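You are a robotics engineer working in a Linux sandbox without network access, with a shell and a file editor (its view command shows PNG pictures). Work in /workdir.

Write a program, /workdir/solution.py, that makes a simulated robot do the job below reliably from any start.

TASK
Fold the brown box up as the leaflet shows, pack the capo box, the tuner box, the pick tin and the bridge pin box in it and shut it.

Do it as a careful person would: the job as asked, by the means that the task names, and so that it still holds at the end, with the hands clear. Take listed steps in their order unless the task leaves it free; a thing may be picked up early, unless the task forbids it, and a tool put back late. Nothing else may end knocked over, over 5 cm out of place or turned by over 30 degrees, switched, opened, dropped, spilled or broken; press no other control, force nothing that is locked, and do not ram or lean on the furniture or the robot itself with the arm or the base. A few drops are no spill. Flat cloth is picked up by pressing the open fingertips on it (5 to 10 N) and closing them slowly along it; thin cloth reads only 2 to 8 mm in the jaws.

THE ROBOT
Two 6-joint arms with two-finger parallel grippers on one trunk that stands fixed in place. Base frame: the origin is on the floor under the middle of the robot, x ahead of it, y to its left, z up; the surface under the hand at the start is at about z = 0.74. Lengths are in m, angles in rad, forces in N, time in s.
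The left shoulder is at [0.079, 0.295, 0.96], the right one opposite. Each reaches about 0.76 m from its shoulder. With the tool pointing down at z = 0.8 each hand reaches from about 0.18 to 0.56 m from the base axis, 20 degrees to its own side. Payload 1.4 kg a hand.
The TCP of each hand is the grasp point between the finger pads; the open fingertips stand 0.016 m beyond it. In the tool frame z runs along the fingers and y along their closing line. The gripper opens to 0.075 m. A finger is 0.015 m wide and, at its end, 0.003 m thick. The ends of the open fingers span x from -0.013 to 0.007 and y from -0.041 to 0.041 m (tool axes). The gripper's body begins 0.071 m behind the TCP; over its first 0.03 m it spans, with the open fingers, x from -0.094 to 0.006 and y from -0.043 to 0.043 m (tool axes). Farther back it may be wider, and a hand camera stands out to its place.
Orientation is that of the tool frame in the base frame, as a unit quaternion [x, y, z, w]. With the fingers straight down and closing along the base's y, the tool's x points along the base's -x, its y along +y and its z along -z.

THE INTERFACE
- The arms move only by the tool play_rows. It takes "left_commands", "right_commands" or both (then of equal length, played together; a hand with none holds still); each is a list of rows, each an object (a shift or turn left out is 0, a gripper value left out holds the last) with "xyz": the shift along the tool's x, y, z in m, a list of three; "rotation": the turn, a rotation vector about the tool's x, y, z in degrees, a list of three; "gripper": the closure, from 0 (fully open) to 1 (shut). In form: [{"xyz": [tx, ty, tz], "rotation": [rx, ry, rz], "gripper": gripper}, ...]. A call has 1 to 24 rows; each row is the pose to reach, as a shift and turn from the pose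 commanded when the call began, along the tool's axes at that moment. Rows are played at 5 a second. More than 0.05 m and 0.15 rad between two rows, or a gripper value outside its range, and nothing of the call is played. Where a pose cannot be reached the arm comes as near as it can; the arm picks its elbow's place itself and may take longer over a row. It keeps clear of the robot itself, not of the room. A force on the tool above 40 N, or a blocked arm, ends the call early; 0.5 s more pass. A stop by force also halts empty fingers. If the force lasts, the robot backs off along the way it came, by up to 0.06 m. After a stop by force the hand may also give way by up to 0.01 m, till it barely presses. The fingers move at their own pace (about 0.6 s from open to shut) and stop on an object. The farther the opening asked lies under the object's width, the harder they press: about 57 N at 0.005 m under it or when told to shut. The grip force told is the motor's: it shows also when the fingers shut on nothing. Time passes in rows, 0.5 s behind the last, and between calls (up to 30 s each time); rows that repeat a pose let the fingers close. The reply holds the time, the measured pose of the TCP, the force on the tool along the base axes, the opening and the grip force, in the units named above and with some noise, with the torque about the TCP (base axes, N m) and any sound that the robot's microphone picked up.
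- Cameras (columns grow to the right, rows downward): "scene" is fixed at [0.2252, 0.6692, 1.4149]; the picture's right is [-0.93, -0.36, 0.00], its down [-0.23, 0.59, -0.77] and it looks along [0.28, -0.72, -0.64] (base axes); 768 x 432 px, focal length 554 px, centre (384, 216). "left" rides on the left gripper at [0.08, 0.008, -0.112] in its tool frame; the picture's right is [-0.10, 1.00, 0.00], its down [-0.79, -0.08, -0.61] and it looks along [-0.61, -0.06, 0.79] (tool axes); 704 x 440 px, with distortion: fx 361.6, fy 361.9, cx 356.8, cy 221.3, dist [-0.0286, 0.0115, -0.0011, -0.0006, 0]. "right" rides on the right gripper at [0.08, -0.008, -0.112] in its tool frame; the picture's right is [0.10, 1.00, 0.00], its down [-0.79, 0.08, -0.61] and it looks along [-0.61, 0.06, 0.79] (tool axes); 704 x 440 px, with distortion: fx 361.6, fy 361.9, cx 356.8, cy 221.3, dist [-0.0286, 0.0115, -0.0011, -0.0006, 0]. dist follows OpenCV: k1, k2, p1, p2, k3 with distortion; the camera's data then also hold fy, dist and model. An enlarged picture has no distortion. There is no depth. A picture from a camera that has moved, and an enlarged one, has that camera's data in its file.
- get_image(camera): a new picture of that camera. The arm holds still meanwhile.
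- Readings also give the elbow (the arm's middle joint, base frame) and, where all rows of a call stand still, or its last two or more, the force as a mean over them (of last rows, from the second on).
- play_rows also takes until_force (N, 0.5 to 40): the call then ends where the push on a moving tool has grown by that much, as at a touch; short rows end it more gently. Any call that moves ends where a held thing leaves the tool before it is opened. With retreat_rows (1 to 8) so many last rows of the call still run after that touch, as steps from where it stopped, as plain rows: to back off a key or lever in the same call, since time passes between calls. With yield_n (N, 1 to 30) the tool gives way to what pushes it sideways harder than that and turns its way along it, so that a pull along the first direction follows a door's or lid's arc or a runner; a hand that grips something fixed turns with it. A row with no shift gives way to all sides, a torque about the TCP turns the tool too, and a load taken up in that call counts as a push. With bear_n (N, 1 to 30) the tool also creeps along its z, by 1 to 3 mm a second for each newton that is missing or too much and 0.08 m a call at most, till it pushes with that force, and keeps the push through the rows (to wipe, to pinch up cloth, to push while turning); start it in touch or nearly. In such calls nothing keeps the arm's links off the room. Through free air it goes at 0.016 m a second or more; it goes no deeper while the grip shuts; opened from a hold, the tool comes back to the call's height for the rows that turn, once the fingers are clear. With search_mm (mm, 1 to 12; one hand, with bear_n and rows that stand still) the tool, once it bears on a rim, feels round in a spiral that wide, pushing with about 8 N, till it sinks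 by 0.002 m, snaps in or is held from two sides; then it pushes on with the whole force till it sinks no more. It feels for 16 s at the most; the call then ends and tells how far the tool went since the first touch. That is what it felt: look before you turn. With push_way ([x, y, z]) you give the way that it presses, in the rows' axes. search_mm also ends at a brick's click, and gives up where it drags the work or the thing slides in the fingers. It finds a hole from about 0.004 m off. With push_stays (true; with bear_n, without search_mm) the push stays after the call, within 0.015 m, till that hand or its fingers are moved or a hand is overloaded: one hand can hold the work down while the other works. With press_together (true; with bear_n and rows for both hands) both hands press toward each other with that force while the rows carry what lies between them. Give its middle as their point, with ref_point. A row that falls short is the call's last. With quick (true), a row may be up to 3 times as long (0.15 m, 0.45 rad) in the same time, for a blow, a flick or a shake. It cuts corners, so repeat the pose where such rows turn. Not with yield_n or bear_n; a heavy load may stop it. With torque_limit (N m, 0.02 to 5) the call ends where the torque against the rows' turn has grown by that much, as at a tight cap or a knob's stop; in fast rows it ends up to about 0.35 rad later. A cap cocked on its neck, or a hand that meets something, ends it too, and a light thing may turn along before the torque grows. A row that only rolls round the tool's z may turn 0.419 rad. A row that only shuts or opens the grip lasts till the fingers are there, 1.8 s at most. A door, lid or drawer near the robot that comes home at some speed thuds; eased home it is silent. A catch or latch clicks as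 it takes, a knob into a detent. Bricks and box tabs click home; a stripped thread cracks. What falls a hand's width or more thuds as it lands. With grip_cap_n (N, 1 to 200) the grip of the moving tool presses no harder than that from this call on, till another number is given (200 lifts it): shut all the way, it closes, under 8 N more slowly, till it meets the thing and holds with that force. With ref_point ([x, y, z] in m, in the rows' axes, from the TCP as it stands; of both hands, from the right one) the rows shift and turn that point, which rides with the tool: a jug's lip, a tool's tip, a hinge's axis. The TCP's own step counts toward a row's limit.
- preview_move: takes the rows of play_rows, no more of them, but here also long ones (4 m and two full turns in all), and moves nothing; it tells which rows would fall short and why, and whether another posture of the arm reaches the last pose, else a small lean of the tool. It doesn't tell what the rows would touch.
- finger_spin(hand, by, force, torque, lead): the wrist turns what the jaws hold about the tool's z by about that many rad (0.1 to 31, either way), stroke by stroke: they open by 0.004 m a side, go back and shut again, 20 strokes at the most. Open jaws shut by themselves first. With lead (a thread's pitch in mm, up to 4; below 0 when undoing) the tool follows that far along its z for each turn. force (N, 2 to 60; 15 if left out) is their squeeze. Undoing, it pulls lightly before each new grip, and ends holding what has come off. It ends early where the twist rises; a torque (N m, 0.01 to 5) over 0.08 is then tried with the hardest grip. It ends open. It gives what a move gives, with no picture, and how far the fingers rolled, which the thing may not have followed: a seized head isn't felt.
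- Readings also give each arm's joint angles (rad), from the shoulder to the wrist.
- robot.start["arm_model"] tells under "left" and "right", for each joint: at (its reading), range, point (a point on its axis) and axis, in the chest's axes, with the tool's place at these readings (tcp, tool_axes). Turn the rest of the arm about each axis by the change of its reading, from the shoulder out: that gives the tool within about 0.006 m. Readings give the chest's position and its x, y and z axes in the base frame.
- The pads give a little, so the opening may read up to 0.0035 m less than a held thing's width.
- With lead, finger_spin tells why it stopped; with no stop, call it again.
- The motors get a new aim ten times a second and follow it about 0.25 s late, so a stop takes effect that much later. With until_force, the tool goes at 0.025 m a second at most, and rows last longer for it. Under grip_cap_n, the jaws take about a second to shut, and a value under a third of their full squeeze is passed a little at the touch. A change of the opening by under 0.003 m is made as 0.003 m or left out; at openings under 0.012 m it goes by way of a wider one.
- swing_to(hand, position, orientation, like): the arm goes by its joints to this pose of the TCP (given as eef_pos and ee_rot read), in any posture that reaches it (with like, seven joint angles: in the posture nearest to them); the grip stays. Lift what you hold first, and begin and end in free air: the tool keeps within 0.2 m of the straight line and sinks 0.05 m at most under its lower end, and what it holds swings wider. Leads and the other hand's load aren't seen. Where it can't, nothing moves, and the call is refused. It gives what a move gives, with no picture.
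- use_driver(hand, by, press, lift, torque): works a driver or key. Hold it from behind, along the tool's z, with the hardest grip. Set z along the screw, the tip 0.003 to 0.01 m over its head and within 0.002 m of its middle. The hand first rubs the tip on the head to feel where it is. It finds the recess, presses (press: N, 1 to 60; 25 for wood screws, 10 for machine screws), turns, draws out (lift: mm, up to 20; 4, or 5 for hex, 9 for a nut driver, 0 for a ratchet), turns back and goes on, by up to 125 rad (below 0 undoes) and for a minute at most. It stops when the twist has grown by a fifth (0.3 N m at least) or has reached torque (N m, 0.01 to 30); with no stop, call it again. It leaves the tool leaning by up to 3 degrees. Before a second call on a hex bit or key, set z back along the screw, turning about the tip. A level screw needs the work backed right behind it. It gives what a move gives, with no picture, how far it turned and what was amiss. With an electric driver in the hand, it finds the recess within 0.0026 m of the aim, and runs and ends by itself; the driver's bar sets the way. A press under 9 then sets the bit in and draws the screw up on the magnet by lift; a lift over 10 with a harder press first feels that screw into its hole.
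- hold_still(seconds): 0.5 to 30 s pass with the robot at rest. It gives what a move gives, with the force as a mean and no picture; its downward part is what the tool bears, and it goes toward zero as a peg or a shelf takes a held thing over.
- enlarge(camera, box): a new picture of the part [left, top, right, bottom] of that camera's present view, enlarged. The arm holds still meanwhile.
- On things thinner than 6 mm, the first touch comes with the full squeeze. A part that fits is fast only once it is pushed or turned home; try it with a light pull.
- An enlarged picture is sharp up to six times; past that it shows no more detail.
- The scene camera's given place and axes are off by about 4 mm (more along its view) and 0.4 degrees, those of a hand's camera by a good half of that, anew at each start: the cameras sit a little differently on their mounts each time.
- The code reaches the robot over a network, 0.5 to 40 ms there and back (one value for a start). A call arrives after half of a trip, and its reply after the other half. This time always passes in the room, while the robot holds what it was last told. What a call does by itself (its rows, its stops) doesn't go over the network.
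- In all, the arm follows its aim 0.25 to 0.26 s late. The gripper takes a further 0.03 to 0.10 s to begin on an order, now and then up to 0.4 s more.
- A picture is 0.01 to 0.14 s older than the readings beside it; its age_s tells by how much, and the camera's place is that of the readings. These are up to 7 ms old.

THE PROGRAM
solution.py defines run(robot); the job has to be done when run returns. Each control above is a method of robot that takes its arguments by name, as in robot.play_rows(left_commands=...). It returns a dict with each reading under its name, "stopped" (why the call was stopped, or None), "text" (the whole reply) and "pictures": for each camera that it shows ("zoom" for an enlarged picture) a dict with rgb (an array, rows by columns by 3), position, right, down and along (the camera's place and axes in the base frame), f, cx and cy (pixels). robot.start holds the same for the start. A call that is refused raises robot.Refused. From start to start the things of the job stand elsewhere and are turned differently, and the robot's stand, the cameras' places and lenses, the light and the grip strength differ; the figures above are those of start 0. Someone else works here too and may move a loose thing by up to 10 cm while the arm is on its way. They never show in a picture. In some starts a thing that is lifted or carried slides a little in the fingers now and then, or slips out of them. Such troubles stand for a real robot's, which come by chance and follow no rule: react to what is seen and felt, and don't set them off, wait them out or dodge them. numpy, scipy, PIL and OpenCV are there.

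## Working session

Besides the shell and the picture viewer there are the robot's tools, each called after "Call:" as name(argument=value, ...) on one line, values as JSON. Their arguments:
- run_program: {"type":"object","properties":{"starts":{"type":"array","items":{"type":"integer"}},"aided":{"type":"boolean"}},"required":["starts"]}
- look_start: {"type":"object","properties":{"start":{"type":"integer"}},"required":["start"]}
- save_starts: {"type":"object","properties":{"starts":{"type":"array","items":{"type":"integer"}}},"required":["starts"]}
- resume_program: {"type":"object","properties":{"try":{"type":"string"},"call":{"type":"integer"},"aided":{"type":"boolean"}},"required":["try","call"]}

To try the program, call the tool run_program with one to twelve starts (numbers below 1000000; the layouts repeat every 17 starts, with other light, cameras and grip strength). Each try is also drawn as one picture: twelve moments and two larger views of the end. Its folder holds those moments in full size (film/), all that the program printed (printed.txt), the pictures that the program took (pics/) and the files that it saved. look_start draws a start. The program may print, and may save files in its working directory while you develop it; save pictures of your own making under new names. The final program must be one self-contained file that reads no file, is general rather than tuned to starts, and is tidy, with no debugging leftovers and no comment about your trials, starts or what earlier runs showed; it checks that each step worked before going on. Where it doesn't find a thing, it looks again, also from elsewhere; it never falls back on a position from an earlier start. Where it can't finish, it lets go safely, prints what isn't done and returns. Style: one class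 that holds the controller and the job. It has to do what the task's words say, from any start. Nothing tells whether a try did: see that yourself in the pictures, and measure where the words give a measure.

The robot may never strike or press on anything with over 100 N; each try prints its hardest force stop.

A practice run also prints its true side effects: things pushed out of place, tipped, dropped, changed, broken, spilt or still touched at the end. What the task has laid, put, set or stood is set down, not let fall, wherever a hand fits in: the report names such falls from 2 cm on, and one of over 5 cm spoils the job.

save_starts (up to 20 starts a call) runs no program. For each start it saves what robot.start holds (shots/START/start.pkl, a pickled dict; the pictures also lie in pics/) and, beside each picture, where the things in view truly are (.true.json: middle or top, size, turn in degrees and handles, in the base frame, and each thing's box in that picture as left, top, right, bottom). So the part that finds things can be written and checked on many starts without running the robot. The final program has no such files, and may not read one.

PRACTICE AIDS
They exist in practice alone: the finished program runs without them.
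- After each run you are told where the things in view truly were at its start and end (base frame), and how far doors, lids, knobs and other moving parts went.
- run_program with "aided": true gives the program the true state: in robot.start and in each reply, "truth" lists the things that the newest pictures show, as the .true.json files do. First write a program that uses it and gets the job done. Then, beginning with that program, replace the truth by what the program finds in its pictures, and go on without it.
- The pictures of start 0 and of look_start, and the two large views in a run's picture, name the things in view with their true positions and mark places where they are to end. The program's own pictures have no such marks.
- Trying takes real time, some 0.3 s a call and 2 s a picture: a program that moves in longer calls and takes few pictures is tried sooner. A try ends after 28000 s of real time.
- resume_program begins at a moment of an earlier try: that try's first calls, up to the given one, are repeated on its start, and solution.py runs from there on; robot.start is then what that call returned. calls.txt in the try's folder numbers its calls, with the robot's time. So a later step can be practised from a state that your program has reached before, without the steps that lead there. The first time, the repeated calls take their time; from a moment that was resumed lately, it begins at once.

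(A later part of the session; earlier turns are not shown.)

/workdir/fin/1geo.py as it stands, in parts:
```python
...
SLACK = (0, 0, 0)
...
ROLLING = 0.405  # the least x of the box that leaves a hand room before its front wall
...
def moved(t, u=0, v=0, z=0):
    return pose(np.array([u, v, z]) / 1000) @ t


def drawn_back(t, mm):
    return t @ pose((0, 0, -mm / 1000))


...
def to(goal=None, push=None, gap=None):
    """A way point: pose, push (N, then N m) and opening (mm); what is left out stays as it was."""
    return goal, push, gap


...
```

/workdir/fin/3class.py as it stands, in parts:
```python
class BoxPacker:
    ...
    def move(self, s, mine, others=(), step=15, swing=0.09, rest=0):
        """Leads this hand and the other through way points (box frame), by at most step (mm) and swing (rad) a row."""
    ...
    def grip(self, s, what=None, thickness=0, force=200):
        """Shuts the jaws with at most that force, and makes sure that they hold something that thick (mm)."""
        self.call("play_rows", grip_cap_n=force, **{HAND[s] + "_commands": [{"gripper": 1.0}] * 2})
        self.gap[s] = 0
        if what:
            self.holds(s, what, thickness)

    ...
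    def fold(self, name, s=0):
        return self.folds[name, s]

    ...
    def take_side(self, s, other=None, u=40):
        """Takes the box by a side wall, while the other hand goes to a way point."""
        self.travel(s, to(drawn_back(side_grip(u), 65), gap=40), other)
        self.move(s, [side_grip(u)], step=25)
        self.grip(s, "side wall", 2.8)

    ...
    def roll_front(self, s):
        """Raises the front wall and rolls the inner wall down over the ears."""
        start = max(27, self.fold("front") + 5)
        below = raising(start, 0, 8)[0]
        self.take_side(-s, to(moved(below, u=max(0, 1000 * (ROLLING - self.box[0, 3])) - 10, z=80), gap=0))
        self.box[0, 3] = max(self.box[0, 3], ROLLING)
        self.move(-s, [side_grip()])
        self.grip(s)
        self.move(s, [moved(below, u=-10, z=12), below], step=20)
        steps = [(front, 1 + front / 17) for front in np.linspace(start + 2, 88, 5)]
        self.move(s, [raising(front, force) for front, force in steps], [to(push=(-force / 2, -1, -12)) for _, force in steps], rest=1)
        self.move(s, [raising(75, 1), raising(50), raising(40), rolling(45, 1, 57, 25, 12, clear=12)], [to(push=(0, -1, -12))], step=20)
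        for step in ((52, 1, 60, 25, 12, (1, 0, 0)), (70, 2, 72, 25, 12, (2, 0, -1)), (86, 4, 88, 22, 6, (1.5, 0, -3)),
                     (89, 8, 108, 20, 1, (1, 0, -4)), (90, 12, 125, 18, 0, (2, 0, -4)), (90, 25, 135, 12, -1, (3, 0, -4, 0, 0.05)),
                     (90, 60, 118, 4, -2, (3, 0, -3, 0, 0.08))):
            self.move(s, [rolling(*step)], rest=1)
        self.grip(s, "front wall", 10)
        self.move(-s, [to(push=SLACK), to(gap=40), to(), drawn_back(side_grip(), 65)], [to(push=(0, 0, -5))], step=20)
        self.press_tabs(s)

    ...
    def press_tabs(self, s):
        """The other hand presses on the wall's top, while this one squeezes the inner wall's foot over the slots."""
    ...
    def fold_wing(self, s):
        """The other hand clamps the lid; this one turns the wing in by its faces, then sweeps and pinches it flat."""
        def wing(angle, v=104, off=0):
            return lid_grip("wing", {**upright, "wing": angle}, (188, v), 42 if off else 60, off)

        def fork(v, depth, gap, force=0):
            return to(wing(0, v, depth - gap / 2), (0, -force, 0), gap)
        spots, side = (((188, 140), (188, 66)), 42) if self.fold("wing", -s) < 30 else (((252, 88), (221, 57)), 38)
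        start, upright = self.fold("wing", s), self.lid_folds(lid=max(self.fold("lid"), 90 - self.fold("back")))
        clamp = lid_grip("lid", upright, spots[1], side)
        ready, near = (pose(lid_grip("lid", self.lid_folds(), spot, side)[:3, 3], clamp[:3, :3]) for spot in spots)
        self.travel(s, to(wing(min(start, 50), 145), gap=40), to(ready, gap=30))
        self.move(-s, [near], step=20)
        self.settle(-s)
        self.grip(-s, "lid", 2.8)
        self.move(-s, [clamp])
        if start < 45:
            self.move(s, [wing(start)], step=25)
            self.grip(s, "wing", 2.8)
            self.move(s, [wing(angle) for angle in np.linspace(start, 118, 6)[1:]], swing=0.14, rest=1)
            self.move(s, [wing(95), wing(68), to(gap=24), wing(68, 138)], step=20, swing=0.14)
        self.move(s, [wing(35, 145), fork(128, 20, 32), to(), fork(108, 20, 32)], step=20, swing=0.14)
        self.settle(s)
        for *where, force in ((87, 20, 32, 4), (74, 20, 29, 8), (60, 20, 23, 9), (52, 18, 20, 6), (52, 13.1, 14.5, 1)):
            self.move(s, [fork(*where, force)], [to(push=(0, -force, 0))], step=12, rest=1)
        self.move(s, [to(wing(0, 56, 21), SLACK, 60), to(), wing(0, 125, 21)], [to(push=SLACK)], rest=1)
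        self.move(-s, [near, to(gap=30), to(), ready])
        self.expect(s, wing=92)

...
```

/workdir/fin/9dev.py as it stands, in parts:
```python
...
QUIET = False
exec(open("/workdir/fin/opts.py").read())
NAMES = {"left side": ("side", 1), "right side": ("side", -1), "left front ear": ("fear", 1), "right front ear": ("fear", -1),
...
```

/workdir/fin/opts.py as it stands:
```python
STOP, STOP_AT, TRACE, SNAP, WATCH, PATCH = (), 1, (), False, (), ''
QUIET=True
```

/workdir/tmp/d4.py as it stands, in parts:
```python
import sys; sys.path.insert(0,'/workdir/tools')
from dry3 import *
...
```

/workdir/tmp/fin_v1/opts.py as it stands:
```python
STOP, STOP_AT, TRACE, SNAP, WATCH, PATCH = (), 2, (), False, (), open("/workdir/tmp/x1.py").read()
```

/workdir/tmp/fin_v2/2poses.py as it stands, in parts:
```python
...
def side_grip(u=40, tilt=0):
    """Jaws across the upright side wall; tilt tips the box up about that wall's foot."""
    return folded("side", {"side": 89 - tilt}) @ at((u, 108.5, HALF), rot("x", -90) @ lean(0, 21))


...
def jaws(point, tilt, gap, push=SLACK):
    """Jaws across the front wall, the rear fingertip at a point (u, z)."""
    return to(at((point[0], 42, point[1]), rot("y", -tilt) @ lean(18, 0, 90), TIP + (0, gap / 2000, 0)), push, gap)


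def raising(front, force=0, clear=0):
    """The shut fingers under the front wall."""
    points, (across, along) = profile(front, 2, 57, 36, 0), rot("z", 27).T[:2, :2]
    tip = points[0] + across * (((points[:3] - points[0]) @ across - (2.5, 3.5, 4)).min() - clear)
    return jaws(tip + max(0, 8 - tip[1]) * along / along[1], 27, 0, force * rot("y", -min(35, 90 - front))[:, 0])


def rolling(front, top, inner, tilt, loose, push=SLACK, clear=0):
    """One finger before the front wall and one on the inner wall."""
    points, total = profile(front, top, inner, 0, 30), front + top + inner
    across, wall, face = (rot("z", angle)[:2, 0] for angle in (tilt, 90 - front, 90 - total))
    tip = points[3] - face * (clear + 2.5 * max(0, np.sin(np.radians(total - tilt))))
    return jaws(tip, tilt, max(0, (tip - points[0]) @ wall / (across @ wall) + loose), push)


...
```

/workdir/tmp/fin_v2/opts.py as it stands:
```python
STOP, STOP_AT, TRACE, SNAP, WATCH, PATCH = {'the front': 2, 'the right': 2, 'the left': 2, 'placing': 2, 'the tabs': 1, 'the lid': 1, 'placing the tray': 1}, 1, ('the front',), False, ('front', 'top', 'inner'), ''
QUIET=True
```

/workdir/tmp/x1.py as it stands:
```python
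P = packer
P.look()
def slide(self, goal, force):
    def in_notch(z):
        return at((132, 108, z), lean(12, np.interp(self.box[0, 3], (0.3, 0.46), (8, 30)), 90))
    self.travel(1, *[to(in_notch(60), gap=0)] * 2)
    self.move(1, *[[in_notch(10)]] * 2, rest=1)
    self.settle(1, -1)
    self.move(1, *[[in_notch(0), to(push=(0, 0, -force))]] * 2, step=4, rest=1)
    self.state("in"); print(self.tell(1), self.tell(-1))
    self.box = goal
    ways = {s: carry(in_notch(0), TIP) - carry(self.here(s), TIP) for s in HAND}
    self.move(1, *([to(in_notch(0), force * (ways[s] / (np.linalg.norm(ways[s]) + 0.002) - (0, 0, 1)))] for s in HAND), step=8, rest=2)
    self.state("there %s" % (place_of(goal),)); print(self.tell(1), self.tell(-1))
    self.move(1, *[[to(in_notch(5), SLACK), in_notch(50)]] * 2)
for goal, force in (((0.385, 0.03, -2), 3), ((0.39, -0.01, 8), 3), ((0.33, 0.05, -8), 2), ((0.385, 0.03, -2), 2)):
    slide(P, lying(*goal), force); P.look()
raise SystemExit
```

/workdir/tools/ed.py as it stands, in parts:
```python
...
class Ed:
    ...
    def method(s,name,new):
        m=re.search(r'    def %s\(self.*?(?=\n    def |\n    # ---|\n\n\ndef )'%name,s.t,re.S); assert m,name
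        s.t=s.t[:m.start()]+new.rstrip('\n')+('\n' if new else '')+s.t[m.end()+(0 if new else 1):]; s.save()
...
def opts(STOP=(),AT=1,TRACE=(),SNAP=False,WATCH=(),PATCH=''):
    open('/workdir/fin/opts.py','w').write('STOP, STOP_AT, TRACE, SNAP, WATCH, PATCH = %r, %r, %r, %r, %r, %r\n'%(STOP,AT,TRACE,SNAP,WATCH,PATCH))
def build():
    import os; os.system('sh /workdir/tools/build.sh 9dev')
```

```bash
cd /workdir; cat > tmp/e1.py <<'EOF'
import sys; sys.path.insert(0,'/workdir/tools'); from ed import *
C.sub('''spots, side = (((188, 140), (188, 66)), 42) if self.fold("wing", -s) < 30 else (((252, 88), (221, 57)), 38)''','''spots, side, most = (((188, 140), (188, 66)), 42, 118) if self.fold("wing", -s) < 30 else (((252, 88), (221, 57)), 38, 113)''')
C.sub('np.linspace(start, 118, 6)','np.linspace(start, most, 6)')
opts({'the front':3,'the tabs':1,'placing the tray':1,'the lid':1},1,('the front',),True,('front','top','inner','fear')); open('/workdir/fin/opts.py','a').write('QUIET=True\n'); build()
EOF
python3 tmp/e1.py; grep -n -A14 "== the front wall" runs/093_start15/log.txt | cut -c1-200 | head -24;  grep -n -A14 "== the front wall" runs/093_start3/log.txt | cut -c1-200 | head -34
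```

```text
18:== the front wall +1
19-   >> call 149 t=297.9 stopped: stopped in row 2 (left hand): the held thing left the tool; the commanded pose is now the measured one
20-   >> call 151 t=300.7 stopped: stopped in row 3 (left hand): the held thing left the tool; the commanded pose is now the measured one
21-  look[171] t=334 box 405 -34 4 off -6 -5 -1 front=55(52) top=57(40) inner=89(75) Lside=94(89) Rside=94(89) Lfear=85 Rfear=82(87)
22:== the front wall +1
23-   >> call 190 t=357.1 stopped: stopped in row 1 (left hand): the force on the tool passed its limit at 40 N (the readings are from after the 
24-Trouble with the front wall: the front wall is not in the left hand
25-  look[197] t=371 box 424 -24 4 off -7 -5 -1 front=51(48) top=33(40) inner=85(75) Lside=95(90) Rside=90(84) Lfear=85 Rfear=82
26:== the front wall +1
27-Trouble with the front wall: the front wall is not in the left hand
28-  look[223] t=408 box 429 -18 3 off -6 -6 -0 front=54 top=34(40) inner=83(74) Lside=95(90) Rside=93(88) Lfear=85 Rfear=82(86)
29:== the front wall +1
30-Trouble with the front wall: the front wall is not in the left hand
31-  look[249] t=445 box 432 -15 2 off -5 -6 -0 front=54 top=33(40) inner=85(75) Lside=95(90) Rside=94(89) Lfear=85(87) Rfear=82(86)
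32:== the front wall +1
33-Trouble with the front wall: the front wall is not in the left hand
34-  look[275] t=481 box 433 -12 1 off -6 -6 -0 front=55(52) top=33(40) inner=85(75) Lside=95(90) Rside=94(89) Lfear=85(87) Rfear=82(86)
35:== the front wall +1
36-Trouble with the front wall: the front wall is not in the left hand
37-  look[301] t=518 box 437 -7 -1 off -5 -5 -1 front=54(52) top=35(40) inner=83(75) Lside=95(90) Rside=93(88) Lfear=85(87) Rfear=82(86)
38-== placing the box -1
39-  look[310] t=532 box 407 -22 -1 off -6 -5 -1 Lside=95(90) Rside=94(88)
40-Gave up: the front wall failed again and again. Not done: the front wall, the tabs, the lid, the left wing, the right wing, the tuck, squaring the front wall, packing the capo box, packing the tune
41-end c313 t=532 box 413 -17 z741 yaw 0 tilt 0 Rside=88 Lside=90 Rfear=86 Lfear=87 inner=75 top=40 Rbear=83 Lbear=86 front=52
18:== the front wall -1
19-   >> call 151 t=301.6 stopped: stopped in row 3 (right hand): the held thing left the tool; the commanded pose is now the measured one
20-   >> call 162 t=317.1 stopped: stopped in row 12 (right hand): the held thing left the tool; the commanded pose is now the measured one
21-  look[174] t=338 box 403 33 5 off -11 3 0 front=57(52) top=64(40) inner=96(74) Lside=95(89) Rside=96(89) Lfear=85 Rfear=63(87)
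22-== the right ears -1
23-  look[184] t=360 box 405 34 6 off -9 4 1 top=64(40) inner=96(73) Lside=95(89) Rside=98(92) Lfear=85 Rfear=84(89) Lbear=85 Rbear=82(87)
24:== the front wall -1
25-Trouble with the front wall: the front wall is not in the right hand
26-  look[210] t=399 box 406 33 6 off -9 2 1 front=54(52) top=31(40) inner=87(74) Lside=96(90) Rside=97(92) Lfear=85 Rfear=84(88)
27:== the front wall -1
28-Trouble with the front wall: the front wall is not in the right hand
29-  look[236] t=437 box 411 31 8 off -9 2 0 front=54(52) top=27(40) inner=89(74) Lside=94(88) Rside=96(92) Lfear=85 Rfear=84(88)
30:== the front wall -1
31-Trouble with the front wall: the front wall is not in the right hand
32-  look[262] t=476 box 412 31 9 off -8 3 1 front=53 top=46(40) inner=71(74) Lside=94(89) Rside=96(92) Lfear=85 Rfear=84(88)
33:== the front wall -1
34-Trouble with the front wall: the front wall is not in the right hand
35-  look[288] t=514 box 412 32 10 off -9 3 1 front=53 top=50(40) inner=68(74) Lside=95(89) Rside=96(91) Lfear=85 Rfear=84(88)
36:== the front wall -1
37-Trouble with the front wall: the front wall is not in the right hand
38-  look[314] t=553 box 417 31 12 off -8 4 1 front=52 top=49(40) inner=64(70) Lside=93(88) Rside=94(91) Lfear=85 Rfear=84(88)
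39-Gave up: the front wall failed again and again. Not done: the front wall, the tabs, placing the tray, the lid, the left wing, the right wing, the tuck, squaring the front wall, placing the open box
40-end c317 t=553 box 425 27 z741 yaw 11 tilt 0 Lside=88 Rfear=88 Rside=91 inner=70 top=40 Lfear=86 Lbear=85 front=52 Rbear=87
41-TRIES {'the right ears': 2, 'the front wall': 6} troubles ('the front wall', 'the front wall', 'the front wall', 'the front wall', 'the front wall')
```

Call:
resume_program(try="093_start15", call=171, aided=true)

```text
start 15: the program ran to its end; ended at 372 s after 44 calls; force stops 0; side effects: none; picture: runs/106_start15/film.png
truly, at the start (base frame, m): brown box middle [0.355, -0.131, 0.741], turned -77.0 degrees; capo box middle [0.262, 0.133, 0.749], turned -15.0 degrees; brown box inside top [0.357, -0.131, 0.743], turned -77.0 degrees; tuner box middle [0.512, -0.297, 0.749], turned -10.0 degrees; pick tin middle [0.43, 0.118, 0.748], turned -121.0 degrees; bridge pin box middle [0.431, -0.319, 0.748], turned -94.0 degrees; brown box left side middle [0.33, -0.025, 0.741], turned to 0.0 degrees (shut 90.0, open 0.0); brown box left front ear middle [0.238, -0.047, 0.741], turned to -0.0 degrees (shut 90.0, open 0.0); brown box left back ear middle [0.419, -0.004, 0.741], turned to 0.0 degrees (shut 90.0, open 0.0); brown box front wall middle [0.266, -0.153, 0.741], turned to -0.0 degrees (shut 90.0, open 0.0); brown box wall top middle [0.241, -0.159, 0.741], turned to -0.0 degrees (shut 90.0, open 0.0); brown box inner wall middle [0.216, -0.165, 0.741], turned to 0.0 degrees (shut 90.0, open 0.0); brown box right front ear middle [0.289, -0.259, 0.741], turned to -0.0 degrees (shut 90.0, open 0.0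); brown box right side middle [0.38, -0.238, 0.741], turned to 0.0 degrees (shut 90.0, open 0.0); brown box back wall middle [0.444, -0.11, 0.741], turned to -0.0 degrees (shut 90.0, open 0.0); brown box left lid wing middle [0.508, 0.007, 0.741], turned to 0.0 degrees (shut 90.0, open 0.0)
truly, at the end (base frame, m): brown box middle [0.413, -0.026, 0.741], turned -86.0 degrees; capo box middle [0.262, 0.133, 0.749], turned -15.0 degrees; brown box inside top [0.415, -0.026, 0.743], turned -86.0 degrees; tuner box middle [0.512, -0.297, 0.749], turned -10.0 degrees; pick tin middle [0.43, 0.118, 0.748], turned -121.0 degrees; bridge pin box middle [0.431, -0.319, 0.748], turned -94.0 degrees; brown box left side middle [0.407, 0.061, 0.764], turned to 89.8 degrees (shut 90.0, open 0.0); brown box right side middle [0.42, -0.112, 0.764], turned to 88.8 degrees (shut 90.0, open 0.0); brown box right front ear middle [0.35, -0.089, 0.765], turned to 86.4 degrees (shut 90.0, open 0.0); brown box left front ear middle [0.342, 0.028, 0.764], turned to 87.1 degrees (shut 90.0, open 0.0); brown box inner wall middle [0.339, -0.031, 0.789], turned to 75.3 degrees (shut 90.0, open 0.0); brown box wall top middle [0.317, -0.032, 0.781], turned to 39.8 degrees (shut 90.0, open 0.0); brown box left back ear middle [0.477, 0.04, 0.764], turned to 86.1 degrees (shut 90.0, open 0.0); brown box right back ear middle [0.486, -0.082, 0.764], turned to 83.3 degrees (shut 90.0, open 0.0); brown box front wall middle [0.331, -0.031, 0.759], turned to 52.0 degrees (shut 90.0, open 0.0); fret brush middle [0.492, 0.267, 0.76], turned -6.0 degrees
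truly, parts that move: brown box left side turns from 90 (shut) to 0 (open) degrees: 0 at the start, 0 to 89.8 on the way, 89.8 at the end; brown box left front ear turns from 90 (shut) to 0 (open) degrees: -0 at the start, -0 to 94 on the way, 87.1 at the end; brown box left back ear turns from 90 (shut) to 0 (open) degrees: 0 at the start, 0 to 86.2 on the way, 86.1 at the end; brown box front wall turns from 90 (shut) to 0 (open) degrees: -0 at the start, -0 to 90.7 on the way, 52 at the end; brown box wall top turns from 90 (shut) to 0 (open) degrees: -0 at the start, -0 to 69.5 on the way, 39.8 at the end; brown box inner wall turns from 90 (shut) to 0 (open) degrees: 0 at the start, 0 to 131.8 on the way, 75.3 at the end; brown box right front ear turns from 90 (shut) to 0 (open) degrees: -0 at the start, -0 to 95 on the way, 86.4 at the end; brown box right side turns from 90 (shut) to 0 (open) degrees: 0 at the start, 0 to 90.5 on the way, 88.8 at the end
Trouble with the front wall: the front wall is not in the left hand
stop before the front wall
end c215 t=372 box 413 -26 z741 yaw 4 tilt 0 Rfear=86 Lfear=87 inner=75 top=40 front=52
TRIES {'the front wall': 3} troubles ('the front wall',)
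```

```bash
cd /workdir; cut -c1-170 runs/106_start15/log.txt; ls runs/106_start15/pics | grep zoom | head -30
```

```text
state 093_start15/state_171_331.50.pkl
  look[171] t=334 box 404 -34 4 off -7 -5 -1 front=56(52) top=60(40) inner=96(75) Lside=95(89) Rside=95(89) Lfear=85 Rfear=82(87)
== the front wall +1
  travel:749 c175 t=337 box 411 -29 z741 yaw 5 tilt 0 top=40 inner=75 Rfear=87 Lfear=87 front=52
         l tip [-109.   42.  108.] err [-1.  0.  1.] gap 0.0 | r tip [11. 90. 81.] err [-6.  2. -3.] gap 39.7
  take_side:1017 c176 t=338 box 411 -29 z741 yaw 5 tilt 0 Rfear=87 top=40 inner=75 Lfear=87 front=52
         l tip [-108.   42.  108.] err [0. 0. 2.] gap 0.0 | r tip [30. 87. 19.] err [-10.  -0.  -4.] gap 39.7
  roll_front:1064 c179 t=340 box 412 -26 z742 yaw 5 tilt 0 top=40 inner=75 Rfear=86 Lfear=87 front=52
         l tip [-109.   43.  108.] err [-0.  1.  1.] gap 0.0 | r tip [37. 86. 22.] err [-3. -1. -2.] gap 2.2
  roll_front:1066 c182 t=343 box 412 -26 z742 yaw 5 tilt 0 Lfear=87 top=40 front=52 inner=75 Rfear=86
         l tip [-99.  45.  27.] err [-0.  3.  0.] gap 0.0 | r tip [38. 86. 22.] err [-2. -1. -1.] gap 2.2
  roll_front:1068 c184 t=346 box 414 -24 z745 yaw 3 tilt 2 Lfear=90 top=40 front=90 inner=75 Rfear=90
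         l tip [-64.  45.  41.] err [10.  3.  5.] gap 0.0 | r tip [33. 85. 19.] err [-7. -2. -4.] gap 2.2
  roll_front:1069 c186 t=348 box 413 -25 z742 yaw 4 tilt 0 top=40 inner=75 front=52 Lfear=86 Rfear=86
         l tip [-124.   39.   65.] err [ 4. -3.  0.] gap 32.0 | r tip [35. 85. 20.] err [-5. -2. -4.] gap 2.2
  roll_front:1073 c188 t=350 box 413 -25 z742 yaw 4 tilt 0 top=40 inner=75 Lfear=86 front=52 Rfear=86
         l tip [-107.   44.   66.] err [3. 2. 2.] gap 38.7 | r tip [35. 85. 20.] err [-5. -2. -4.] gap 2.2
  roll_front:1073 c190 t=351 box 413 -25 z742 yaw 4 tilt 0 inner=75 top=40 Lfear=86 front=52 Rfear=86
         l tip [-77.  45.  64.] err [6. 3. 2.] gap 41.6 | r tip [36. 85. 20.] err [-4. -2. -3.] gap 2.2
  roll_front:1073 c192 t=352 box 413 -25 z741 yaw 4 tilt 0 Lfear=86 inner=73 top=49 front=48 Rfear=86
         l tip [-71.  46.  52.] err [-11.   4.   2.] gap 39.0 | r tip [36. 85. 20.] err [-4. -2. -4.] gap 2.2
  roll_front:1073 c194 t=353 box 413 -25 z741 yaw 4 tilt 0 Lfear=85 inner=71 top=53 front=40 Rfear=85
         l tip [-79.  45.  44.] err [-22.   3.   8.] gap 33.3 | r tip [36. 85. 20.] err [-4. -2. -4.] gap 2.2
  roll_front:1073 c196 t=354 box 413 -25 z741 yaw 4 tilt 0 Lfear=86 inner=68 top=56 front=40 Rfear=87
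         l tip [-76.  44.  44.] err [-17.   2.  16.] gap 26.2 | r tip [36. 85. 20.] err [-4. -2. -4.] gap 2.2
  roll_front:1073 c198 t=355 box 413 -26 z741 yaw 4 tilt 0 Lfear=92 inner=64 top=60 front=46 Rfear=94
         l tip [-74.  44.  45.] err [-12.   2.  21.] gap 15.7 | r tip [36. 85. 20.] err [-4. -2. -4.] gap 2.2
  roll_front:1073 c200 t=356 box 413 -26 z741 yaw 4 tilt 0 Lfear=94 inner=70 top=54 front=48 Rfear=95
         l tip [-73.  42.  46.] err [-8.  0. 26.] gap 7.0 | r tip [36. 85. 20.] err [-4. -2. -4.] gap 2.2
Trouble with the front wall: the front wall is not in the left hand
  let_go:793 c203 t=359 box 414 -26 z741 yaw 4 tilt 0 Lfear=92 inner=74 top=50 front=48 Rfear=95
         l tip [-70.  42.  48.] err [-1.  0.  1.] gap 0.0 | r tip [36. 84. 21.] err [ 0. -1.  1.] gap 2.2
  let_go:807 c205 t=362 box 414 -26 z741 yaw 4 tilt 0 Rfear=86 inner=75 Lfear=87 top=40 front=52
         l tip [-71.  76. 138.] err [ 1. -3. -2.] gap 24.0 | r tip [37. 85. 22.] err [ 1. -0.  2.] gap 2.2
  travel:749 c207 t=363 box 413 -26 z741 yaw 4 tilt 0 Rfear=86 inner=75 front=52 top=40
         l tip [-29. 156. 191.] err [ 1.  0. -4.] gap 24.0 | r tip [37. 85. 22.] err [ 1. -0.  2.] gap 2.2
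  let_go:807 c208 t=366 box 413 -26 z741 yaw 4 tilt 0 Rfear=86 inner=75 top=40 front=52
         l tip [-30. 156. 191.] err [ 0.  0. -4.] gap 24.0 | r tip [ 18. 103. 110.] err [ 1. -2. -3.] gap 26.2
  travel:749 c210 t=368 box 413 -26 z741 yaw 4 tilt 0 Rfear=86 Lfear=87 inner=75 top=40 front=52
         l tip [-30. 156. 192.] err [ 0.  0. -4.] gap 24.0 | r tip [-50. 145. 193.] err [ 2. -1. -3.] gap 26.2
  look[212] t=372 box 408 -31 3 off -5 -5 -1 front=53 top=36(40) inner=82(75)
stop before the front wall
end c215 t=372 box 413 -26 z741 yaw 4 tilt 0 Rfear=86 Lfear=87 inner=75 top=40 front=52
TRIES {'the front wall': 3} troubles ('the front wall',)
215_zoom.json
215_zoom.png
218_zoom.json
218_zoom.png
221_zoom.json
221_zoom.png
223_zoom.json
223_zoom.png
225_zoom.json
225_zoom.png
227_zoom.json
227_zoom.png
229_zoom.json
229_zoom.png
231_zoom.json
231_zoom.png
233_zoom.json
233_zoom.png
235_zoom.json
235_zoom.png
238_zoom.json
238_zoom.png
240_zoom.json
240_zoom.png
243_zoom.json
243_zoom.png
245_zoom.json
245_zoom.png
248_zoom.json
248_zoom.png
```

```bash
cd /workdir; grep -h -A4 "== creasing" runs/09[3-7]*/log.txt runs/086*/log.txt | grep look | sed 's/.*off//' | cut -c1-120 | head -14; cat > tmp/e1.py <<'EOF'
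import sys; sys.path.insert(0,'/workdir/tools'); from ed import *
C.method('roll_front','''    def roll_front(self, s):
        """Raises the front wall and rolls the inner wall down over the ears; a wall that is curled already is taken from above."""
        start, curl = max(27, self.fold("front") + 5), min(120, self.fold("top") + self.fold("inner"))
        below, _, gap = raising(start, 0, 8) if curl < 88 else jaws((-54, 52), 27, 65)
        self.take_side(-s, to(moved(below, u=max(0, 1000 * (ROLLING - self.box[0, 3])) - 10, z=80), gap=gap))
        self.box[0, 3] = max(self.box[0, 3], ROLLING)
        self.move(-s, [side_grip()])
        if gap:
            self.move(s, [moved(below, u=-5, z=25), below], [to(push=(0, -1, -12))], step=20)
        else:
            self.grip(s)
            self.move(s, [moved(below, u=-10, z=12), below], step=20)
            steps = [(front, 1 + front / 17) for front in np.linspace(start + 2, 88, 5)]
            self.move(s, [raising(front, force) for front, force in steps], [to(push=(-force / 2, -1, -12)) for _, force in steps], rest=1)
            self.move(s, [raising(75, 1), raising(50), raising(40), rolling(45, 1, 57, 25, 12, clear=12)], [to(push=(0, -1, -12))], step=20)
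        for step in ((52, 1, 60, 25, 12, (1, 0, 0)), (70, 2, 72, 25, 12, (2, 0, -1)), (86, 4, 88, 22, 6, (1.5, 0, -3)),
                     (89, 8, 108, 20, 1, (1, 0, -4)), (90, 12, 125, 18, 0, (2, 0, -4)), (90, 25, 135, 12, -1, (3, 0, -4, 0, 0.05)),
                     (90, 60, 118, 4, -2, (3, 0, -3, 0, 0.08))):
            if not gap or step[1] + step[2] > curl - 15:
                self.move(s, [rolling(*step)], rest=1)
        self.grip(s, "front wall", 10)
        self.move(-s, [to(push=SLACK), to(gap=40), to(), drawn_back(side_grip(), 65)], [to(push=(0, 0, -5))], step=20)
        self.press_tabs(s)
''')
opts({'the front':3,'the tabs':1,'placing the tray':1,'the lid':1},1,('the front',),False,('front','top','inner')); open('/workdir/fin/opts.py','a').write('QUIET=True\n'); build()
EOF
python3 tmp/e1.py
```

```text
 -22 3 0 front=29 top=11(1) inner=53(60) back=10 Lside=93(89) Rside=91(86)
 -1 10 1 front=28 top=11(1) inner=53(60) back=13 Lside=94(88) Rside=94(88)
 -4 -5 -1 front=24 top=8(1) inner=57(60) back=11 Lside=92(87) Rside=93(88)
 -6 3 1 front=31 top=12(2) inner=51(60) back=11 Lside=97(91) Rside=93(88)
 -1 -4 0 front=32 top=18(1) inner=45(60) back=11 Lside=94(88) Rside=90(86)
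 -2 -4 -1 front=92(89) top=86(81) inner=103(98) Lside=97(89) Rside=95(89) Lfear=87(90) Rfear=87(90)
 1 -3 -1 front=26 top=10(1) inner=56(59) back=12 Lside=94(88) Rside=92(87)
 2 -2 -1 front=88 top=71(81) inner=97 Lside=95(89) Rside=95(89) Lfear=87(90) Rfear=86(90)
 -4 2 -0 front=28 top=12(1) inner=53(60) back=11 Lside=93(88) Rside=93(88)
 -6 -3 -0 front=25(27) top=9(1) inner=58(60) back=11 Lside=94(89) Rside=93(88)
 -4 3 1 front=19(22) top=9(1) inner=57(60) back=13 Lside=94(88) Rside=91(86)
 -5 4 1 front=91 top=72(82) inner=97 Lside=94(89) Rside=96(89) Lfear=87(90) Rfear=87(90)
 -8 8 2 front=22(24) top=9(1) inner=57(60) back=12 Lside=94(88) Rside=93(88)
 -7 8 1 front=88 top=81 inner=97 Lside=94(89) Rside=95(89) Lfear=87(90) Rfear=87(90)
```

Call:
resume_program(try="093_start15", call=171, aided=true)

```text
start 15: the program ran to its end; ended at 363 s after 23 calls; force stops 0; side effects: none; picture: runs/107_start15/film.png
truly, at the start (base frame, m): brown box middle [0.355, -0.131, 0.741], turned -77.0 degrees; capo box middle [0.262, 0.133, 0.749], turned -15.0 degrees; brown box inside top [0.357, -0.131, 0.743], turned -77.0 degrees; tuner box middle [0.512, -0.297, 0.749], turned -10.0 degrees; pick tin middle [0.43, 0.118, 0.748], turned -121.0 degrees; bridge pin box middle [0.431, -0.319, 0.748], turned -94.0 degrees; brown box left side middle [0.33, -0.025, 0.741], turned to 0.0 degrees (shut 90.0, open 0.0); brown box left front ear middle [0.238, -0.047, 0.741], turned to -0.0 degrees (shut 90.0, open 0.0); brown box left back ear middle [0.419, -0.004, 0.741], turned to 0.0 degrees (shut 90.0, open 0.0); brown box front wall middle [0.266, -0.153, 0.741], turned to -0.0 degrees (shut 90.0, open 0.0); brown box wall top middle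 [0.241, -0.159, 0.741], turned to -0.0 degrees (shut 90.0, open 0.0); brown box inner wall middle [0.216, -0.165, 0.741], turned to 0.0 degrees (shut 90.0, open 0.0); brown box right front ear middle [0.289, -0.259, 0.741], turned to -0.0 degrees (shut 90.0, open 0.0); brown box right side middle [0.38, -0.238, 0.741], turned to 0.0 degrees (shut 90.0, open 0.0); brown box back wall middle [0.444, -0.11, 0.741], turned to -0.0 degrees (shut 90.0, open 0.0); brown box left lid wing middle [0.508, 0.007, 0.741], turned to 0.0 degrees (shut 90.0, open 0.0)
truly, at the end (base frame, m): brown box middle [0.412, -0.027, 0.741], turned -85.0 degrees; capo box middle [0.262, 0.133, 0.749], turned -15.0 degrees; brown box inside top [0.413, -0.027, 0.743], turned -85.0 degrees; tuner box middle [0.512, -0.297, 0.749], turned -10.0 degrees; pick tin middle [0.43, 0.118, 0.748], turned -121.0 degrees; bridge pin box middle [0.431, -0.319, 0.748], turned -94.0 degrees; brown box left side middle [0.405, 0.06, 0.764], turned to 89.0 degrees (shut 90.0, open 0.0); brown box right side middle [0.419, -0.113, 0.764], turned to 89.1 degrees (shut 90.0, open 0.0); brown box right front ear middle [0.349, -0.09, 0.764], turned to 86.6 degrees (shut 90.0, open 0.0); brown box left front ear middle [0.34, 0.026, 0.765], turned to 86.5 degrees (shut 90.0, open 0.0); brown box inner wall middle [0.333, -0.033, 0.794], turned to 75.3 degrees (shut 90.0, open 0.0); brown box wall top middle [0.314, -0.035, 0.78], turned to 24.6 degrees (shut 90.0, open 0.0); brown box left back ear middle [0.474, 0.04, 0.764], turned to 86.1 degrees (shut 90.0, open 0.0); brown box right back ear middle [0.485, -0.082, 0.764], turned to 83.3 degrees (shut 90.0, open 0.0); brown box front wall middle [0.329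, -0.034, 0.759], turned to 52.0 degrees (shut 90.0, open 0.0); fret brush middle [0.492, 0.267, 0.76], turned -6.0 degrees
truly, parts that move: brown box left side turns from 90 (shut) to 0 (open) degrees: 0 at the start, 0 to 89.1 on the way, 89 at the end; brown box left front ear turns from 90 (shut) to 0 (open) degrees: -0 at the start, -0 to 88.2 on the way, 86.5 at the end; brown box left back ear turns from 90 (shut) to 0 (open) degrees: 0 at the start, 0 to 86.1 on the way, 86.1 at the end; brown box front wall turns from 90 (shut) to 0 (open) degrees: -0 at the start, -0 to 70.5 on the way, 52 at the end; brown box wall top turns from 90 (shut) to 0 (open) degrees: -0 at the start, -0 to 41.1 on the way, 24.6 at the end; brown box inner wall turns from 90 (shut) to 0 (open) degrees: 0 at the start, 0 to 109.1 on the way, 75.3 at the end; brown box right front ear turns from 90 (shut) to 0 (open) degrees: -0 at the start, -0 to 100 on the way, 86.6 at the end; brown box right side turns from 90 (shut) to 0 (open) degrees: 0 at the start, 0 to 89.6 on the way, 89.1 at the end
Trouble with the front wall: the front wall is not in the left hand
stop before the front wall
end c194 t=363 box 412 -27 z741 yaw 5 tilt 0 inner=75 top=25 front=52
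TRIES {'the front wall': 3} troubles ('the front wall',)
```

```bash
cd /workdir; cut -c1-170 runs/107_start15/log.txt
```

```text
state 106_start15/state_171_331.50.pkl
  look[171] t=334 box 404 -34 4 off -7 -5 -1 front=56(52) top=61(40) inner=96(75) Lside=95(89) Rside=95(89) Lfear=85 Rfear=82(87)
== the front wall +1
  travel:749 c175 t=338 box 411 -29 z741 yaw 5 tilt 0 inner=75 top=40 front=52
         l tip [-93.  41. 118.] err [-0. -1.  1.] gap 64.6 | r tip [11. 90. 82.] err [-6.  2. -2.] gap 39.7
  take_side:1017 c176 t=339 box 411 -29 z741 yaw 5 tilt 0 inner=75 top=40 front=52
         l tip [-92.  40. 119.] err [ 0. -2.  1.] gap 64.6 | r tip [31. 87. 19.] err [-9. -0. -4.] gap 39.7
  roll_front:1064 c178 t=340 box 412 -27 z742 yaw 5 tilt 0 inner=75 top=40 front=52
         l tip [-93.  41. 119.] err [ 0. -2.  1.] gap 64.6 | r tip [37. 86. 21.] err [-3. -1. -2.] gap 2.2
  roll_front:1066 c179 t=343 box 411 -27 z741 yaw 5 tilt 0 top=41 inner=80 front=52
         l tip [-84.  44.  37.] err [-1.  2.  0.] gap 64.6 | r tip [35. 85. 19.] err [-5. -2. -4.] gap 2.2
  roll_front:1077 c180 t=344 box 411 -27 z742 yaw 5 tilt 0 inner=82 top=37 front=58
         l tip [-61.  47.  28.] err [-5.  5. -8.] gap 48.3 | r tip [35. 85. 19.] err [-5. -2. -4.] gap 2.2
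  roll_front:1077 c181 t=345 box 411 -27 z741 yaw 5 tilt 0 inner=88 top=34 front=58
         l tip [-62.  47.  27.] err [-4.  5. -1.] gap 47.4 | r tip [35. 85. 19.] err [-5. -2. -4.] gap 2.2
  roll_front:1077 c182 t=346 box 412 -27 z741 yaw 5 tilt 0 inner=88 top=33 front=64
         l tip [-59.  47.  27.] err [3. 5. 3.] gap 47.4 | r tip [35. 85. 19.] err [-5. -2. -4.] gap 2.2
  roll_front:1077 c183 t=348 box 412 -27 z741 yaw 5 tilt 0 inner=88 top=31 front=69
         l tip [-57.  46.  25.] err [7. 4. 5.] gap 47.4 | r tip [35. 85. 19.] err [-5. -2. -4.] gap 2.2
Trouble with the front wall: the front wall is not in the left hand
  let_go:793 c185 t=350 box 412 -27 z741 yaw 5 tilt 0 inner=109 front=70 top=10
         l tip [-57.  47.  24.] err [ 0.  1. -0.] gap 44.5 | r tip [36. 85. 20.] err [2. 1. 1.] gap 2.2
  let_go:807 c186 t=352 box 412 -27 z742 yaw 5 tilt 0 inner=75 top=25 front=52
         l tip [-62.  81. 115.] err [ 1. -2. -2.] gap 68.5 | r tip [36. 85. 20.] err [2. 1. 1.] gap 2.2
  travel:749 c187 t=354 box 412 -27 z742 yaw 5 tilt 0 inner=75 front=52 top=25
         l tip [-30. 157. 191.] err [ 0.  1. -5.] gap 68.5 | r tip [36. 85. 20.] err [2. 1. 1.] gap 2.2
  let_go:807 c188 t=357 box 412 -27 z741 yaw 5 tilt 0 inner=75 top=25 front=52
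         l tip [-30. 157. 191.] err [-0.  1. -4.] gap 68.5 | r tip [ 18. 106. 107.] err [ 1. -1. -5.] gap 26.2
  travel:749 c189 t=359 box 412 -27 z741 yaw 5 tilt 0 inner=75 top=25 front=52
         l tip [-30. 157. 193.] err [ 0.  1. -3.] gap 68.5 | r tip [-49. 144. 193.] err [ 2. -2. -3.] gap 26.2
  look[191] t=363 box 406 -32 4 off -6 -5 -1 front=52 top=36(25) inner=68(75)
stop before the front wall
end c194 t=363 box 412 -27 z741 yaw 5 tilt 0 inner=75 top=25 front=52
TRIES {'the front wall': 3} troubles ('the front wall',)
```

```bash
cd /workdir; cat > tmp/e1.py <<'EOF'
import sys; sys.path.insert(0,'/workdir/tools'); from ed import *
C.sub('jaws((-54, 52), 27, 65)','jaws((-50, 60), 27, 70)')
C.sub('''            self.move(s, [moved(below, u=-5, z=25), below], [to(push=(0, -1, -12))], step=20)
''','''            self.move(s, [moved(below, u=-5, z=25), below], [to(push=(0, -1, -12))], step=20)
            self.move(s, [jaws((-10, 65), 27, 70, (2, 0, 0)), jaws((-37, 57), 27, 38, (1, 0, 0))], step=10, rest=1)
''')
C.sub('step[1] + step[2] > curl - 15','step[0] > 88')
C.sub('''        start, curl = max(27, self.fold("front") + 5), min(120, self.fold("top") + self.fold("inner"))
        below, _, gap = raising(start, 0, 8) if curl < 88 else''','''        start, curled = max(27, self.fold("front") + 5), self.fold("top") + self.fold("inner") > 88
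        below, _, gap = raising(start, 0, 8) if not curled else''')
C.sub('raising(start, 0, 8) if not curled else jaws((-50, 60), 27, 70)','jaws((-50, 60), 27, 70) if curled else raising(start, 0, 8)')
C.sub('''        if gap:
            self.move(s, [moved(below, u=-5''','''        if curled:
            self.move(s, [moved(below, u=-5''')
C.sub('if not gap or step[0] > 88','if step[0] > 88 or not curled')
build()
EOF
python3 tmp/e1.py
```

```text
(no output)
```

Call:
resume_program(try="093_start15", call=171, aided=true)

```text
start 15: the program ran to its end; ended at 376 s after 29 calls; force stops 0; side effects: none; picture: runs/108_start15/film.png
truly, at the start (base frame, m): brown box middle [0.355, -0.131, 0.741], turned -77.0 degrees; capo box middle [0.262, 0.133, 0.749], turned -15.0 degrees; brown box inside top [0.357, -0.131, 0.743], turned -77.0 degrees; tuner box middle [0.512, -0.297, 0.749], turned -10.0 degrees; pick tin middle [0.43, 0.118, 0.748], turned -121.0 degrees; bridge pin box middle [0.431, -0.319, 0.748], turned -94.0 degrees; brown box left side middle [0.33, -0.025, 0.741], turned to 0.0 degrees (shut 90.0, open 0.0); brown box left front ear middle [0.238, -0.047, 0.741], turned to -0.0 degrees (shut 90.0, open 0.0); brown box left back ear middle [0.419, -0.004, 0.741], turned to 0.0 degrees (shut 90.0, open 0.0); brown box front wall middle [0.266, -0.153, 0.741], turned to -0.0 degrees (shut 90.0, open 0.0); brown box wall top middle [0.241, -0.159, 0.741], turned to -0.0 degrees (shut 90.0, open 0.0); brown box inner wall middle [0.216, -0.165, 0.741], turned to 0.0 degrees (shut 90.0, open 0.0); brown box right front ear middle [0.289, -0.259, 0.741], turned to -0.0 degrees (shut 90.0, open 0.0); brown box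 right side middle [0.38, -0.238, 0.741], turned to 0.0 degrees (shut 90.0, open 0.0); brown box back wall middle [0.444, -0.11, 0.741], turned to -0.0 degrees (shut 90.0, open 0.0); brown box left lid wing middle [0.508, 0.007, 0.741], turned to 0.0 degrees (shut 90.0, open 0.0)
truly, at the end (base frame, m): brown box middle [0.413, -0.026, 0.741], turned -85.0 degrees; capo box middle [0.262, 0.133, 0.749], turned -15.0 degrees; brown box inside top [0.415, -0.026, 0.743], turned -85.0 degrees; tuner box middle [0.512, -0.297, 0.749], turned -10.0 degrees; pick tin middle [0.43, 0.118, 0.748], turned -121.0 degrees; bridge pin box middle [0.431, -0.319, 0.748], turned -94.0 degrees; brown box left side middle [0.406, 0.06, 0.764], turned to 89.5 degrees (shut 90.0, open 0.0); brown box right side middle [0.421, -0.112, 0.764], turned to 90.2 degrees (shut 90.0, open 0.0); brown box right front ear middle [0.353, -0.09, 0.764], turned to 89.6 degrees (shut 90.0, open 0.0); brown box left front ear middle [0.343, 0.026, 0.764], turned to 89.6 degrees (shut 90.0, open 0.0); brown box wall top middle [0.348, -0.032, 0.787], turned to 82.1 degrees (shut 90.0, open 0.0); brown box left back ear middle [0.475, 0.041, 0.764], turned to 86.0 degrees (shut 90.0, open 0.0); brown box inner wall middle [0.351, -0.032, 0.765], turned to 96.9 degrees (shut 90.0, open 0.0); brown box front wall middle [0.344, -0.032, 0.764], turned to 89.4 degrees (shut 90.0, open 0.0); brown box right back ear middle [0.487, -0.081, 0.764], turned to 83.2 degrees (shut 90.0, open 0.0); fret brush middle [0.492, 0.267, 0.76], turned -6.0 degrees
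truly, parts that move: brown box left side turns from 90 (shut) to 0 (open) degrees: 0 at the start, 0 to 89.5 on the way, 89.5 at the end; brown box left front ear turns from 90 (shut) to 0 (open) degrees: -0 at the start, -0 to 90.1 on the way, 89.6 at the end; brown box left back ear turns from 90 (shut) to 0 (open) degrees: 0 at the start, 0 to 86.1 on the way, 86 at the end; brown box front wall turns from 90 (shut) to 0 (open) degrees: -0 at the start, -0 to 90.7 on the way, 89.4 at the end; brown box wall top turns from 90 (shut) to 0 (open) degrees: -0 at the start, -0 to 82.1 on the way, 82.1 at the end; brown box inner wall turns from 90 (shut) to 0 (open) degrees: 0 at the start, 0 to 127.4 on the way, 96.9 at the end; brown box right front ear turns from 90 (shut) to 0 (open) degrees: -0 at the start, -0 to 103.4 on the way, 89.6 at the end; brown box right side turns from 90 (shut) to 0 (open) degrees: 0 at the start, 0 to 91.6 on the way, 90.2 at the end
stop before placing the tray
end c200 t=376 box 413 -26 z741 yaw 5 tilt 0 top=82 inner=97 front=89
TRIES {'the front wall': 2} troubles ()
```

```bash
cd /workdir; cut -c1-170 runs/108_start15/log.txt | tail -n +10
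```

```text
  roll_front:1066 c179 t=343 box 412 -27 z742 yaw 5 tilt 0 top=40 inner=75 front=52
         l tip [-83.  43.  44.] err [-2.  1. -0.] gap 70.1 | r tip [35. 85. 19.] err [-5. -2. -4.] gap 2.2
  roll_front:1067 c180 t=345 box 413 -26 z742 yaw 4 tilt 0 inner=75 top=40 front=68
         l tip [-53.  43.  46.] err [ 1.  1. -3.] gap 56.3 | r tip [35. 85. 19.] err [-5. -2. -4.] gap 2.2
  roll_front:1078 c181 t=346 box 413 -26 z741 yaw 4 tilt 0 inner=89 top=32 front=73
         l tip [-55.  43.  36.] err [2. 1. 0.] gap 41.0 | r tip [35. 85. 19.] err [-5. -2. -4.] gap 2.2
  roll_front:1078 c182 t=347 box 413 -26 z741 yaw 4 tilt 0 inner=89 top=32 front=73
         l tip [-55.  44.  35.] err [4. 2. 7.] gap 41.0 | r tip [35. 85. 19.] err [-5. -2. -4.] gap 2.2
  roll_front:1078 c183 t=348 box 413 -26 z741 yaw 4 tilt 0 inner=96 top=26 front=79
         l tip [-52.  43.  34.] err [10.  1. 11.] gap 39.0 | r tip [35. 85. 19.] err [-5. -2. -4.] gap 2.2
  roll_front:1078 c184 t=350 box 414 -26 z741 yaw 4 tilt 0 inner=99 top=23 front=85
         l tip [-48.  43.  32.] err [17.  1. 13.] gap 38.7 | r tip [35. 85. 19.] err [-5. -1. -4.] gap 2.6
  roll_front:1080 c186 t=354 box 414 -26 z747 yaw 4 tilt 5 top=56 inner=123 front=91
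         l tip [-62.  43.  27.] err [2. 1. 8.] gap 8.0 | r tip [21. 87. 83.] err [ 4. -1. -1.] gap 40.3
  press_tabs:1092 c187 t=356 box 414 -27 z742 yaw 5 tilt 0 inner=122 front=91 top=53
         l tip [-63.  41.  18.] err [ 2. -1.  3.] gap 10.9 | r tip [-65.  50.  58.] err [-2.  0. -2.] gap 0.0
  press_tabs:1094 c192 t=364 box 413 -26 z741 yaw 5 tilt 0 inner=108 front=90 top=70
         l tip [-64.  41.  18.] err [ 2. -1.  3.] gap 10.9 | r tip [-63.  52.  46.] err [-0.  2. -3.] gap 0.0
  press_tabs:1097 c194 t=367 box 413 -26 z741 yaw 5 tilt 0 inner=103 front=90 top=77
         l tip [-64.  41.  18.] err [ 1. -1.  3.] gap 9.3 | r tip [-63.  52.  46.] err [-0.  2. -3.] gap 0.0
   >> call 195 t=368.0 heard: click, click
  press_tabs:1099 c195 t=368 box 413 -26 z741 yaw 5 tilt 0 front=91 inner=97 top=82
         l tip [-65.  43.  16.] err [1. 1. 1.] gap 15.4 | r tip [-63.  53.  46.] err [ 0.  3. -3.] gap 0.0
  press_tabs:1102 c196 t=371 box 413 -26 z741 yaw 5 tilt 0 inner=97 top=82 front=90
         l tip [-58.  41.  19.] err [-3. -1. -3.] gap 60.2 | r tip [-63.  51.  48.] err [ 0.  1. -1.] gap 0.0
  press_tabs:1103 c197 t=373 box 413 -26 z741 yaw 5 tilt 0 top=82 inner=97 front=89
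         l tip [-54.  72.  76.] err [ 1. -0. -4.] gap 60.2 | r tip [-62.  78.  87.] err [ 1. -2. -3.] gap 0.0
  look[197] t=376 box 409 -31 4 off -4 -5 -1 front=90 top=72(82) inner=97
stop before placing the tray
end c200 t=376 box 413 -26 z741 yaw 5 tilt 0 top=82 inner=97 front=89
TRIES {'the front wall': 2} troubles ()
```

```bash
cd /workdir; cat > tmp/e1.py <<'EOF'
import sys; sys.path.insert(0,'/workdir/tools'); from ed import *
C.sub('below, _, gap = jaws((-50, 60), 27, 70) if curled else raising(start, 0, 8)','below = (jaws((-50, 60), 27, 70) if curled else raising(start, 0, 8))[0]')
C.sub('z=80), gap=gap))','z=80), gap=0))')
C.sub('''        if curled:
            self.move(s, [moved(below, u=-5, z=25), below], [to(push=(0, -1, -12))], step=20)
            self.move(s, [jaws((-10, 65), 27, 70, (2, 0, 0)), jaws((-37, 57), 27, 38, (1, 0, 0))], step=10, rest=1)
        else:
            self.grip(s)
''','''        self.grip(s)
        if curled:
            self.move(s, [to(gap=70), moved(below, u=-5, z=25), below], [to(push=(0, -1, -12))], step=20)
            self.move(s, [jaws((-10, 65), 27, 70, (2, 0, 0))], step=10, rest=1)
            self.move(s, [jaws((-37, 57), 27, 38, (2, 0, 0))], step=10, rest=3)
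        else:
''')
build()
EOF
python3 tmp/e1.py
```

```text
(no output)
```

Call:
resume_program(try="093_start3", call=184, aided=true)

```text
start 3: the program ran to its end; ended at 411 s after 35 calls; force stops 0; side effects: none; picture: runs/109_start3/film.png
truly, at the start (base frame, m): brown box middle [0.424, 0.08, 0.741], turned -80.0 degrees; capo box middle [0.275, 0.27, 0.749], turned 171.0 degrees; brown box inside top [0.426, 0.08, 0.743], turned -80.0 degrees; tuner box middle [0.459, -0.15, 0.749], turned 166.0 degrees; pick tin middle [0.374, 0.27, 0.748], turned 146.0 degrees; bridge pin box middle [0.34, -0.145, 0.748], turned -74.0 degrees; power plug middle [0.41, -0.467, 0.746], turned -90.0 degrees; power plug middle [0.41, -0.509, 0.746], turned -90.0 degrees; power lead middle [0.303, -0.488, 0.743]; brown box left front ear middle [0.313, 0.171, 0.741], turned to -0.0 degrees (shut 90.0, open 0.0); patch plug middle [0.42, -0.421, 0.747], turned -90.0 degrees; brown box left side middle [0.405, 0.187, 0.741], turned to 0.0 degrees (shut 90.0, open 0.0); patch lead middle [0.303, -0.4, 0.743]; patch plug middle [0.42, -0.379, 0.747], turned -90.0 degrees; power plug middle [0.41, -0.333, 0.746], turned -90.0 degrees; brown box front wall middle [0.334, 0.064, 0.741], turned to -0.0 degrees (shut 90.0, open 0.0)
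truly, at the end (base frame, m): brown box middle [0.419, 0.029, 0.741], turned -86.0 degrees; capo box middle [0.275, 0.27, 0.749], turned 171.0 degrees; brown box inside top [0.42, 0.029, 0.743], turned -86.0 degrees; tuner box middle [0.459, -0.15, 0.749], turned 166.0 degrees; pick tin middle [0.374, 0.27, 0.748], turned 146.0 degrees; bridge pin box middle [0.302, -0.191, 0.748], turned -84.0 degrees; brown box left side middle [0.413, 0.116, 0.764], turned to 89.0 degrees (shut 90.0, open 0.0); brown box right side middle [0.424, -0.057, 0.764], turned to 91.6 degrees (shut 90.0, open 0.0); brown box right front ear middle [0.357, -0.032, 0.763], turned to 89.6 degrees (shut 90.0, open 0.0); brown box left front ear middle [0.349, 0.083, 0.765], turned to 89.6 degrees (shut 90.0, open 0.0); brown box wall top middle [0.353, 0.025, 0.787], turned to 81.1 degrees (shut 90.0, open 0.0); brown box left back ear middle [0.482, 0.095, 0.764], turned to 85.2 degrees (shut 90.0, open 0.0); brown box inner wall middle [0.357, 0.025, 0.765], turned to 97.9 degrees (shut 90.0, open 0.0); brown box front wall middle [0.349, 0.025, 0.764], turned to 89.4 degrees (shut 90.0, open 0.0); brown box right back ear middle [0.489, -0.027, 0.763], turned to 87.1 degrees (shut 90.0, open 0.0); power plug middle [0.41, -0.291, 0.746], turned -90.0 degrees
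truly, parts that move: brown box left front ear turns from 90 (shut) to 0 (open) degrees: -0 at the start, -74.5 to 160.7 on the way, 89.6 at the end; brown box left side turns from 90 (shut) to 0 (open) degrees: 0 at the start, 0 to 159.6 on the way, 89 at the end; brown box front wall turns from 90 (shut) to 0 (open) degrees: -0 at the start, -3.6 to 90.7 on the way, 89.4 at the end; brown box wall top turns from 90 (shut) to 0 (open) degrees: -0 at the start, -1.2 to 81.4 on the way, 81.1 at the end; brown box inner wall turns from 90 (shut) to 0 (open) degrees: 0 at the start, -1.5 to 133 on the way, 97.9 at the end; brown box right front ear turns from 90 (shut) to 0 (open) degrees: -0 at the start, -78.6 to 164.1 on the way, 89.6 at the end; brown box right side turns from 90 (shut) to 0 (open) degrees: 0 at the start, 0 to 160.9 on the way, 91.6 at the end; brown box back wall turns from 90 (shut) to 0 (open) degrees: -0 at the start, -0.8 to 45.3 on the way, 12.6 at the end
stop before placing the tray
end c219 t=411 box 419 29 z741 yaw 4 tilt 0 top=81 inner=98 front=89
TRIES {'the right ears': 2, 'the front wall': 2} troubles ()
```

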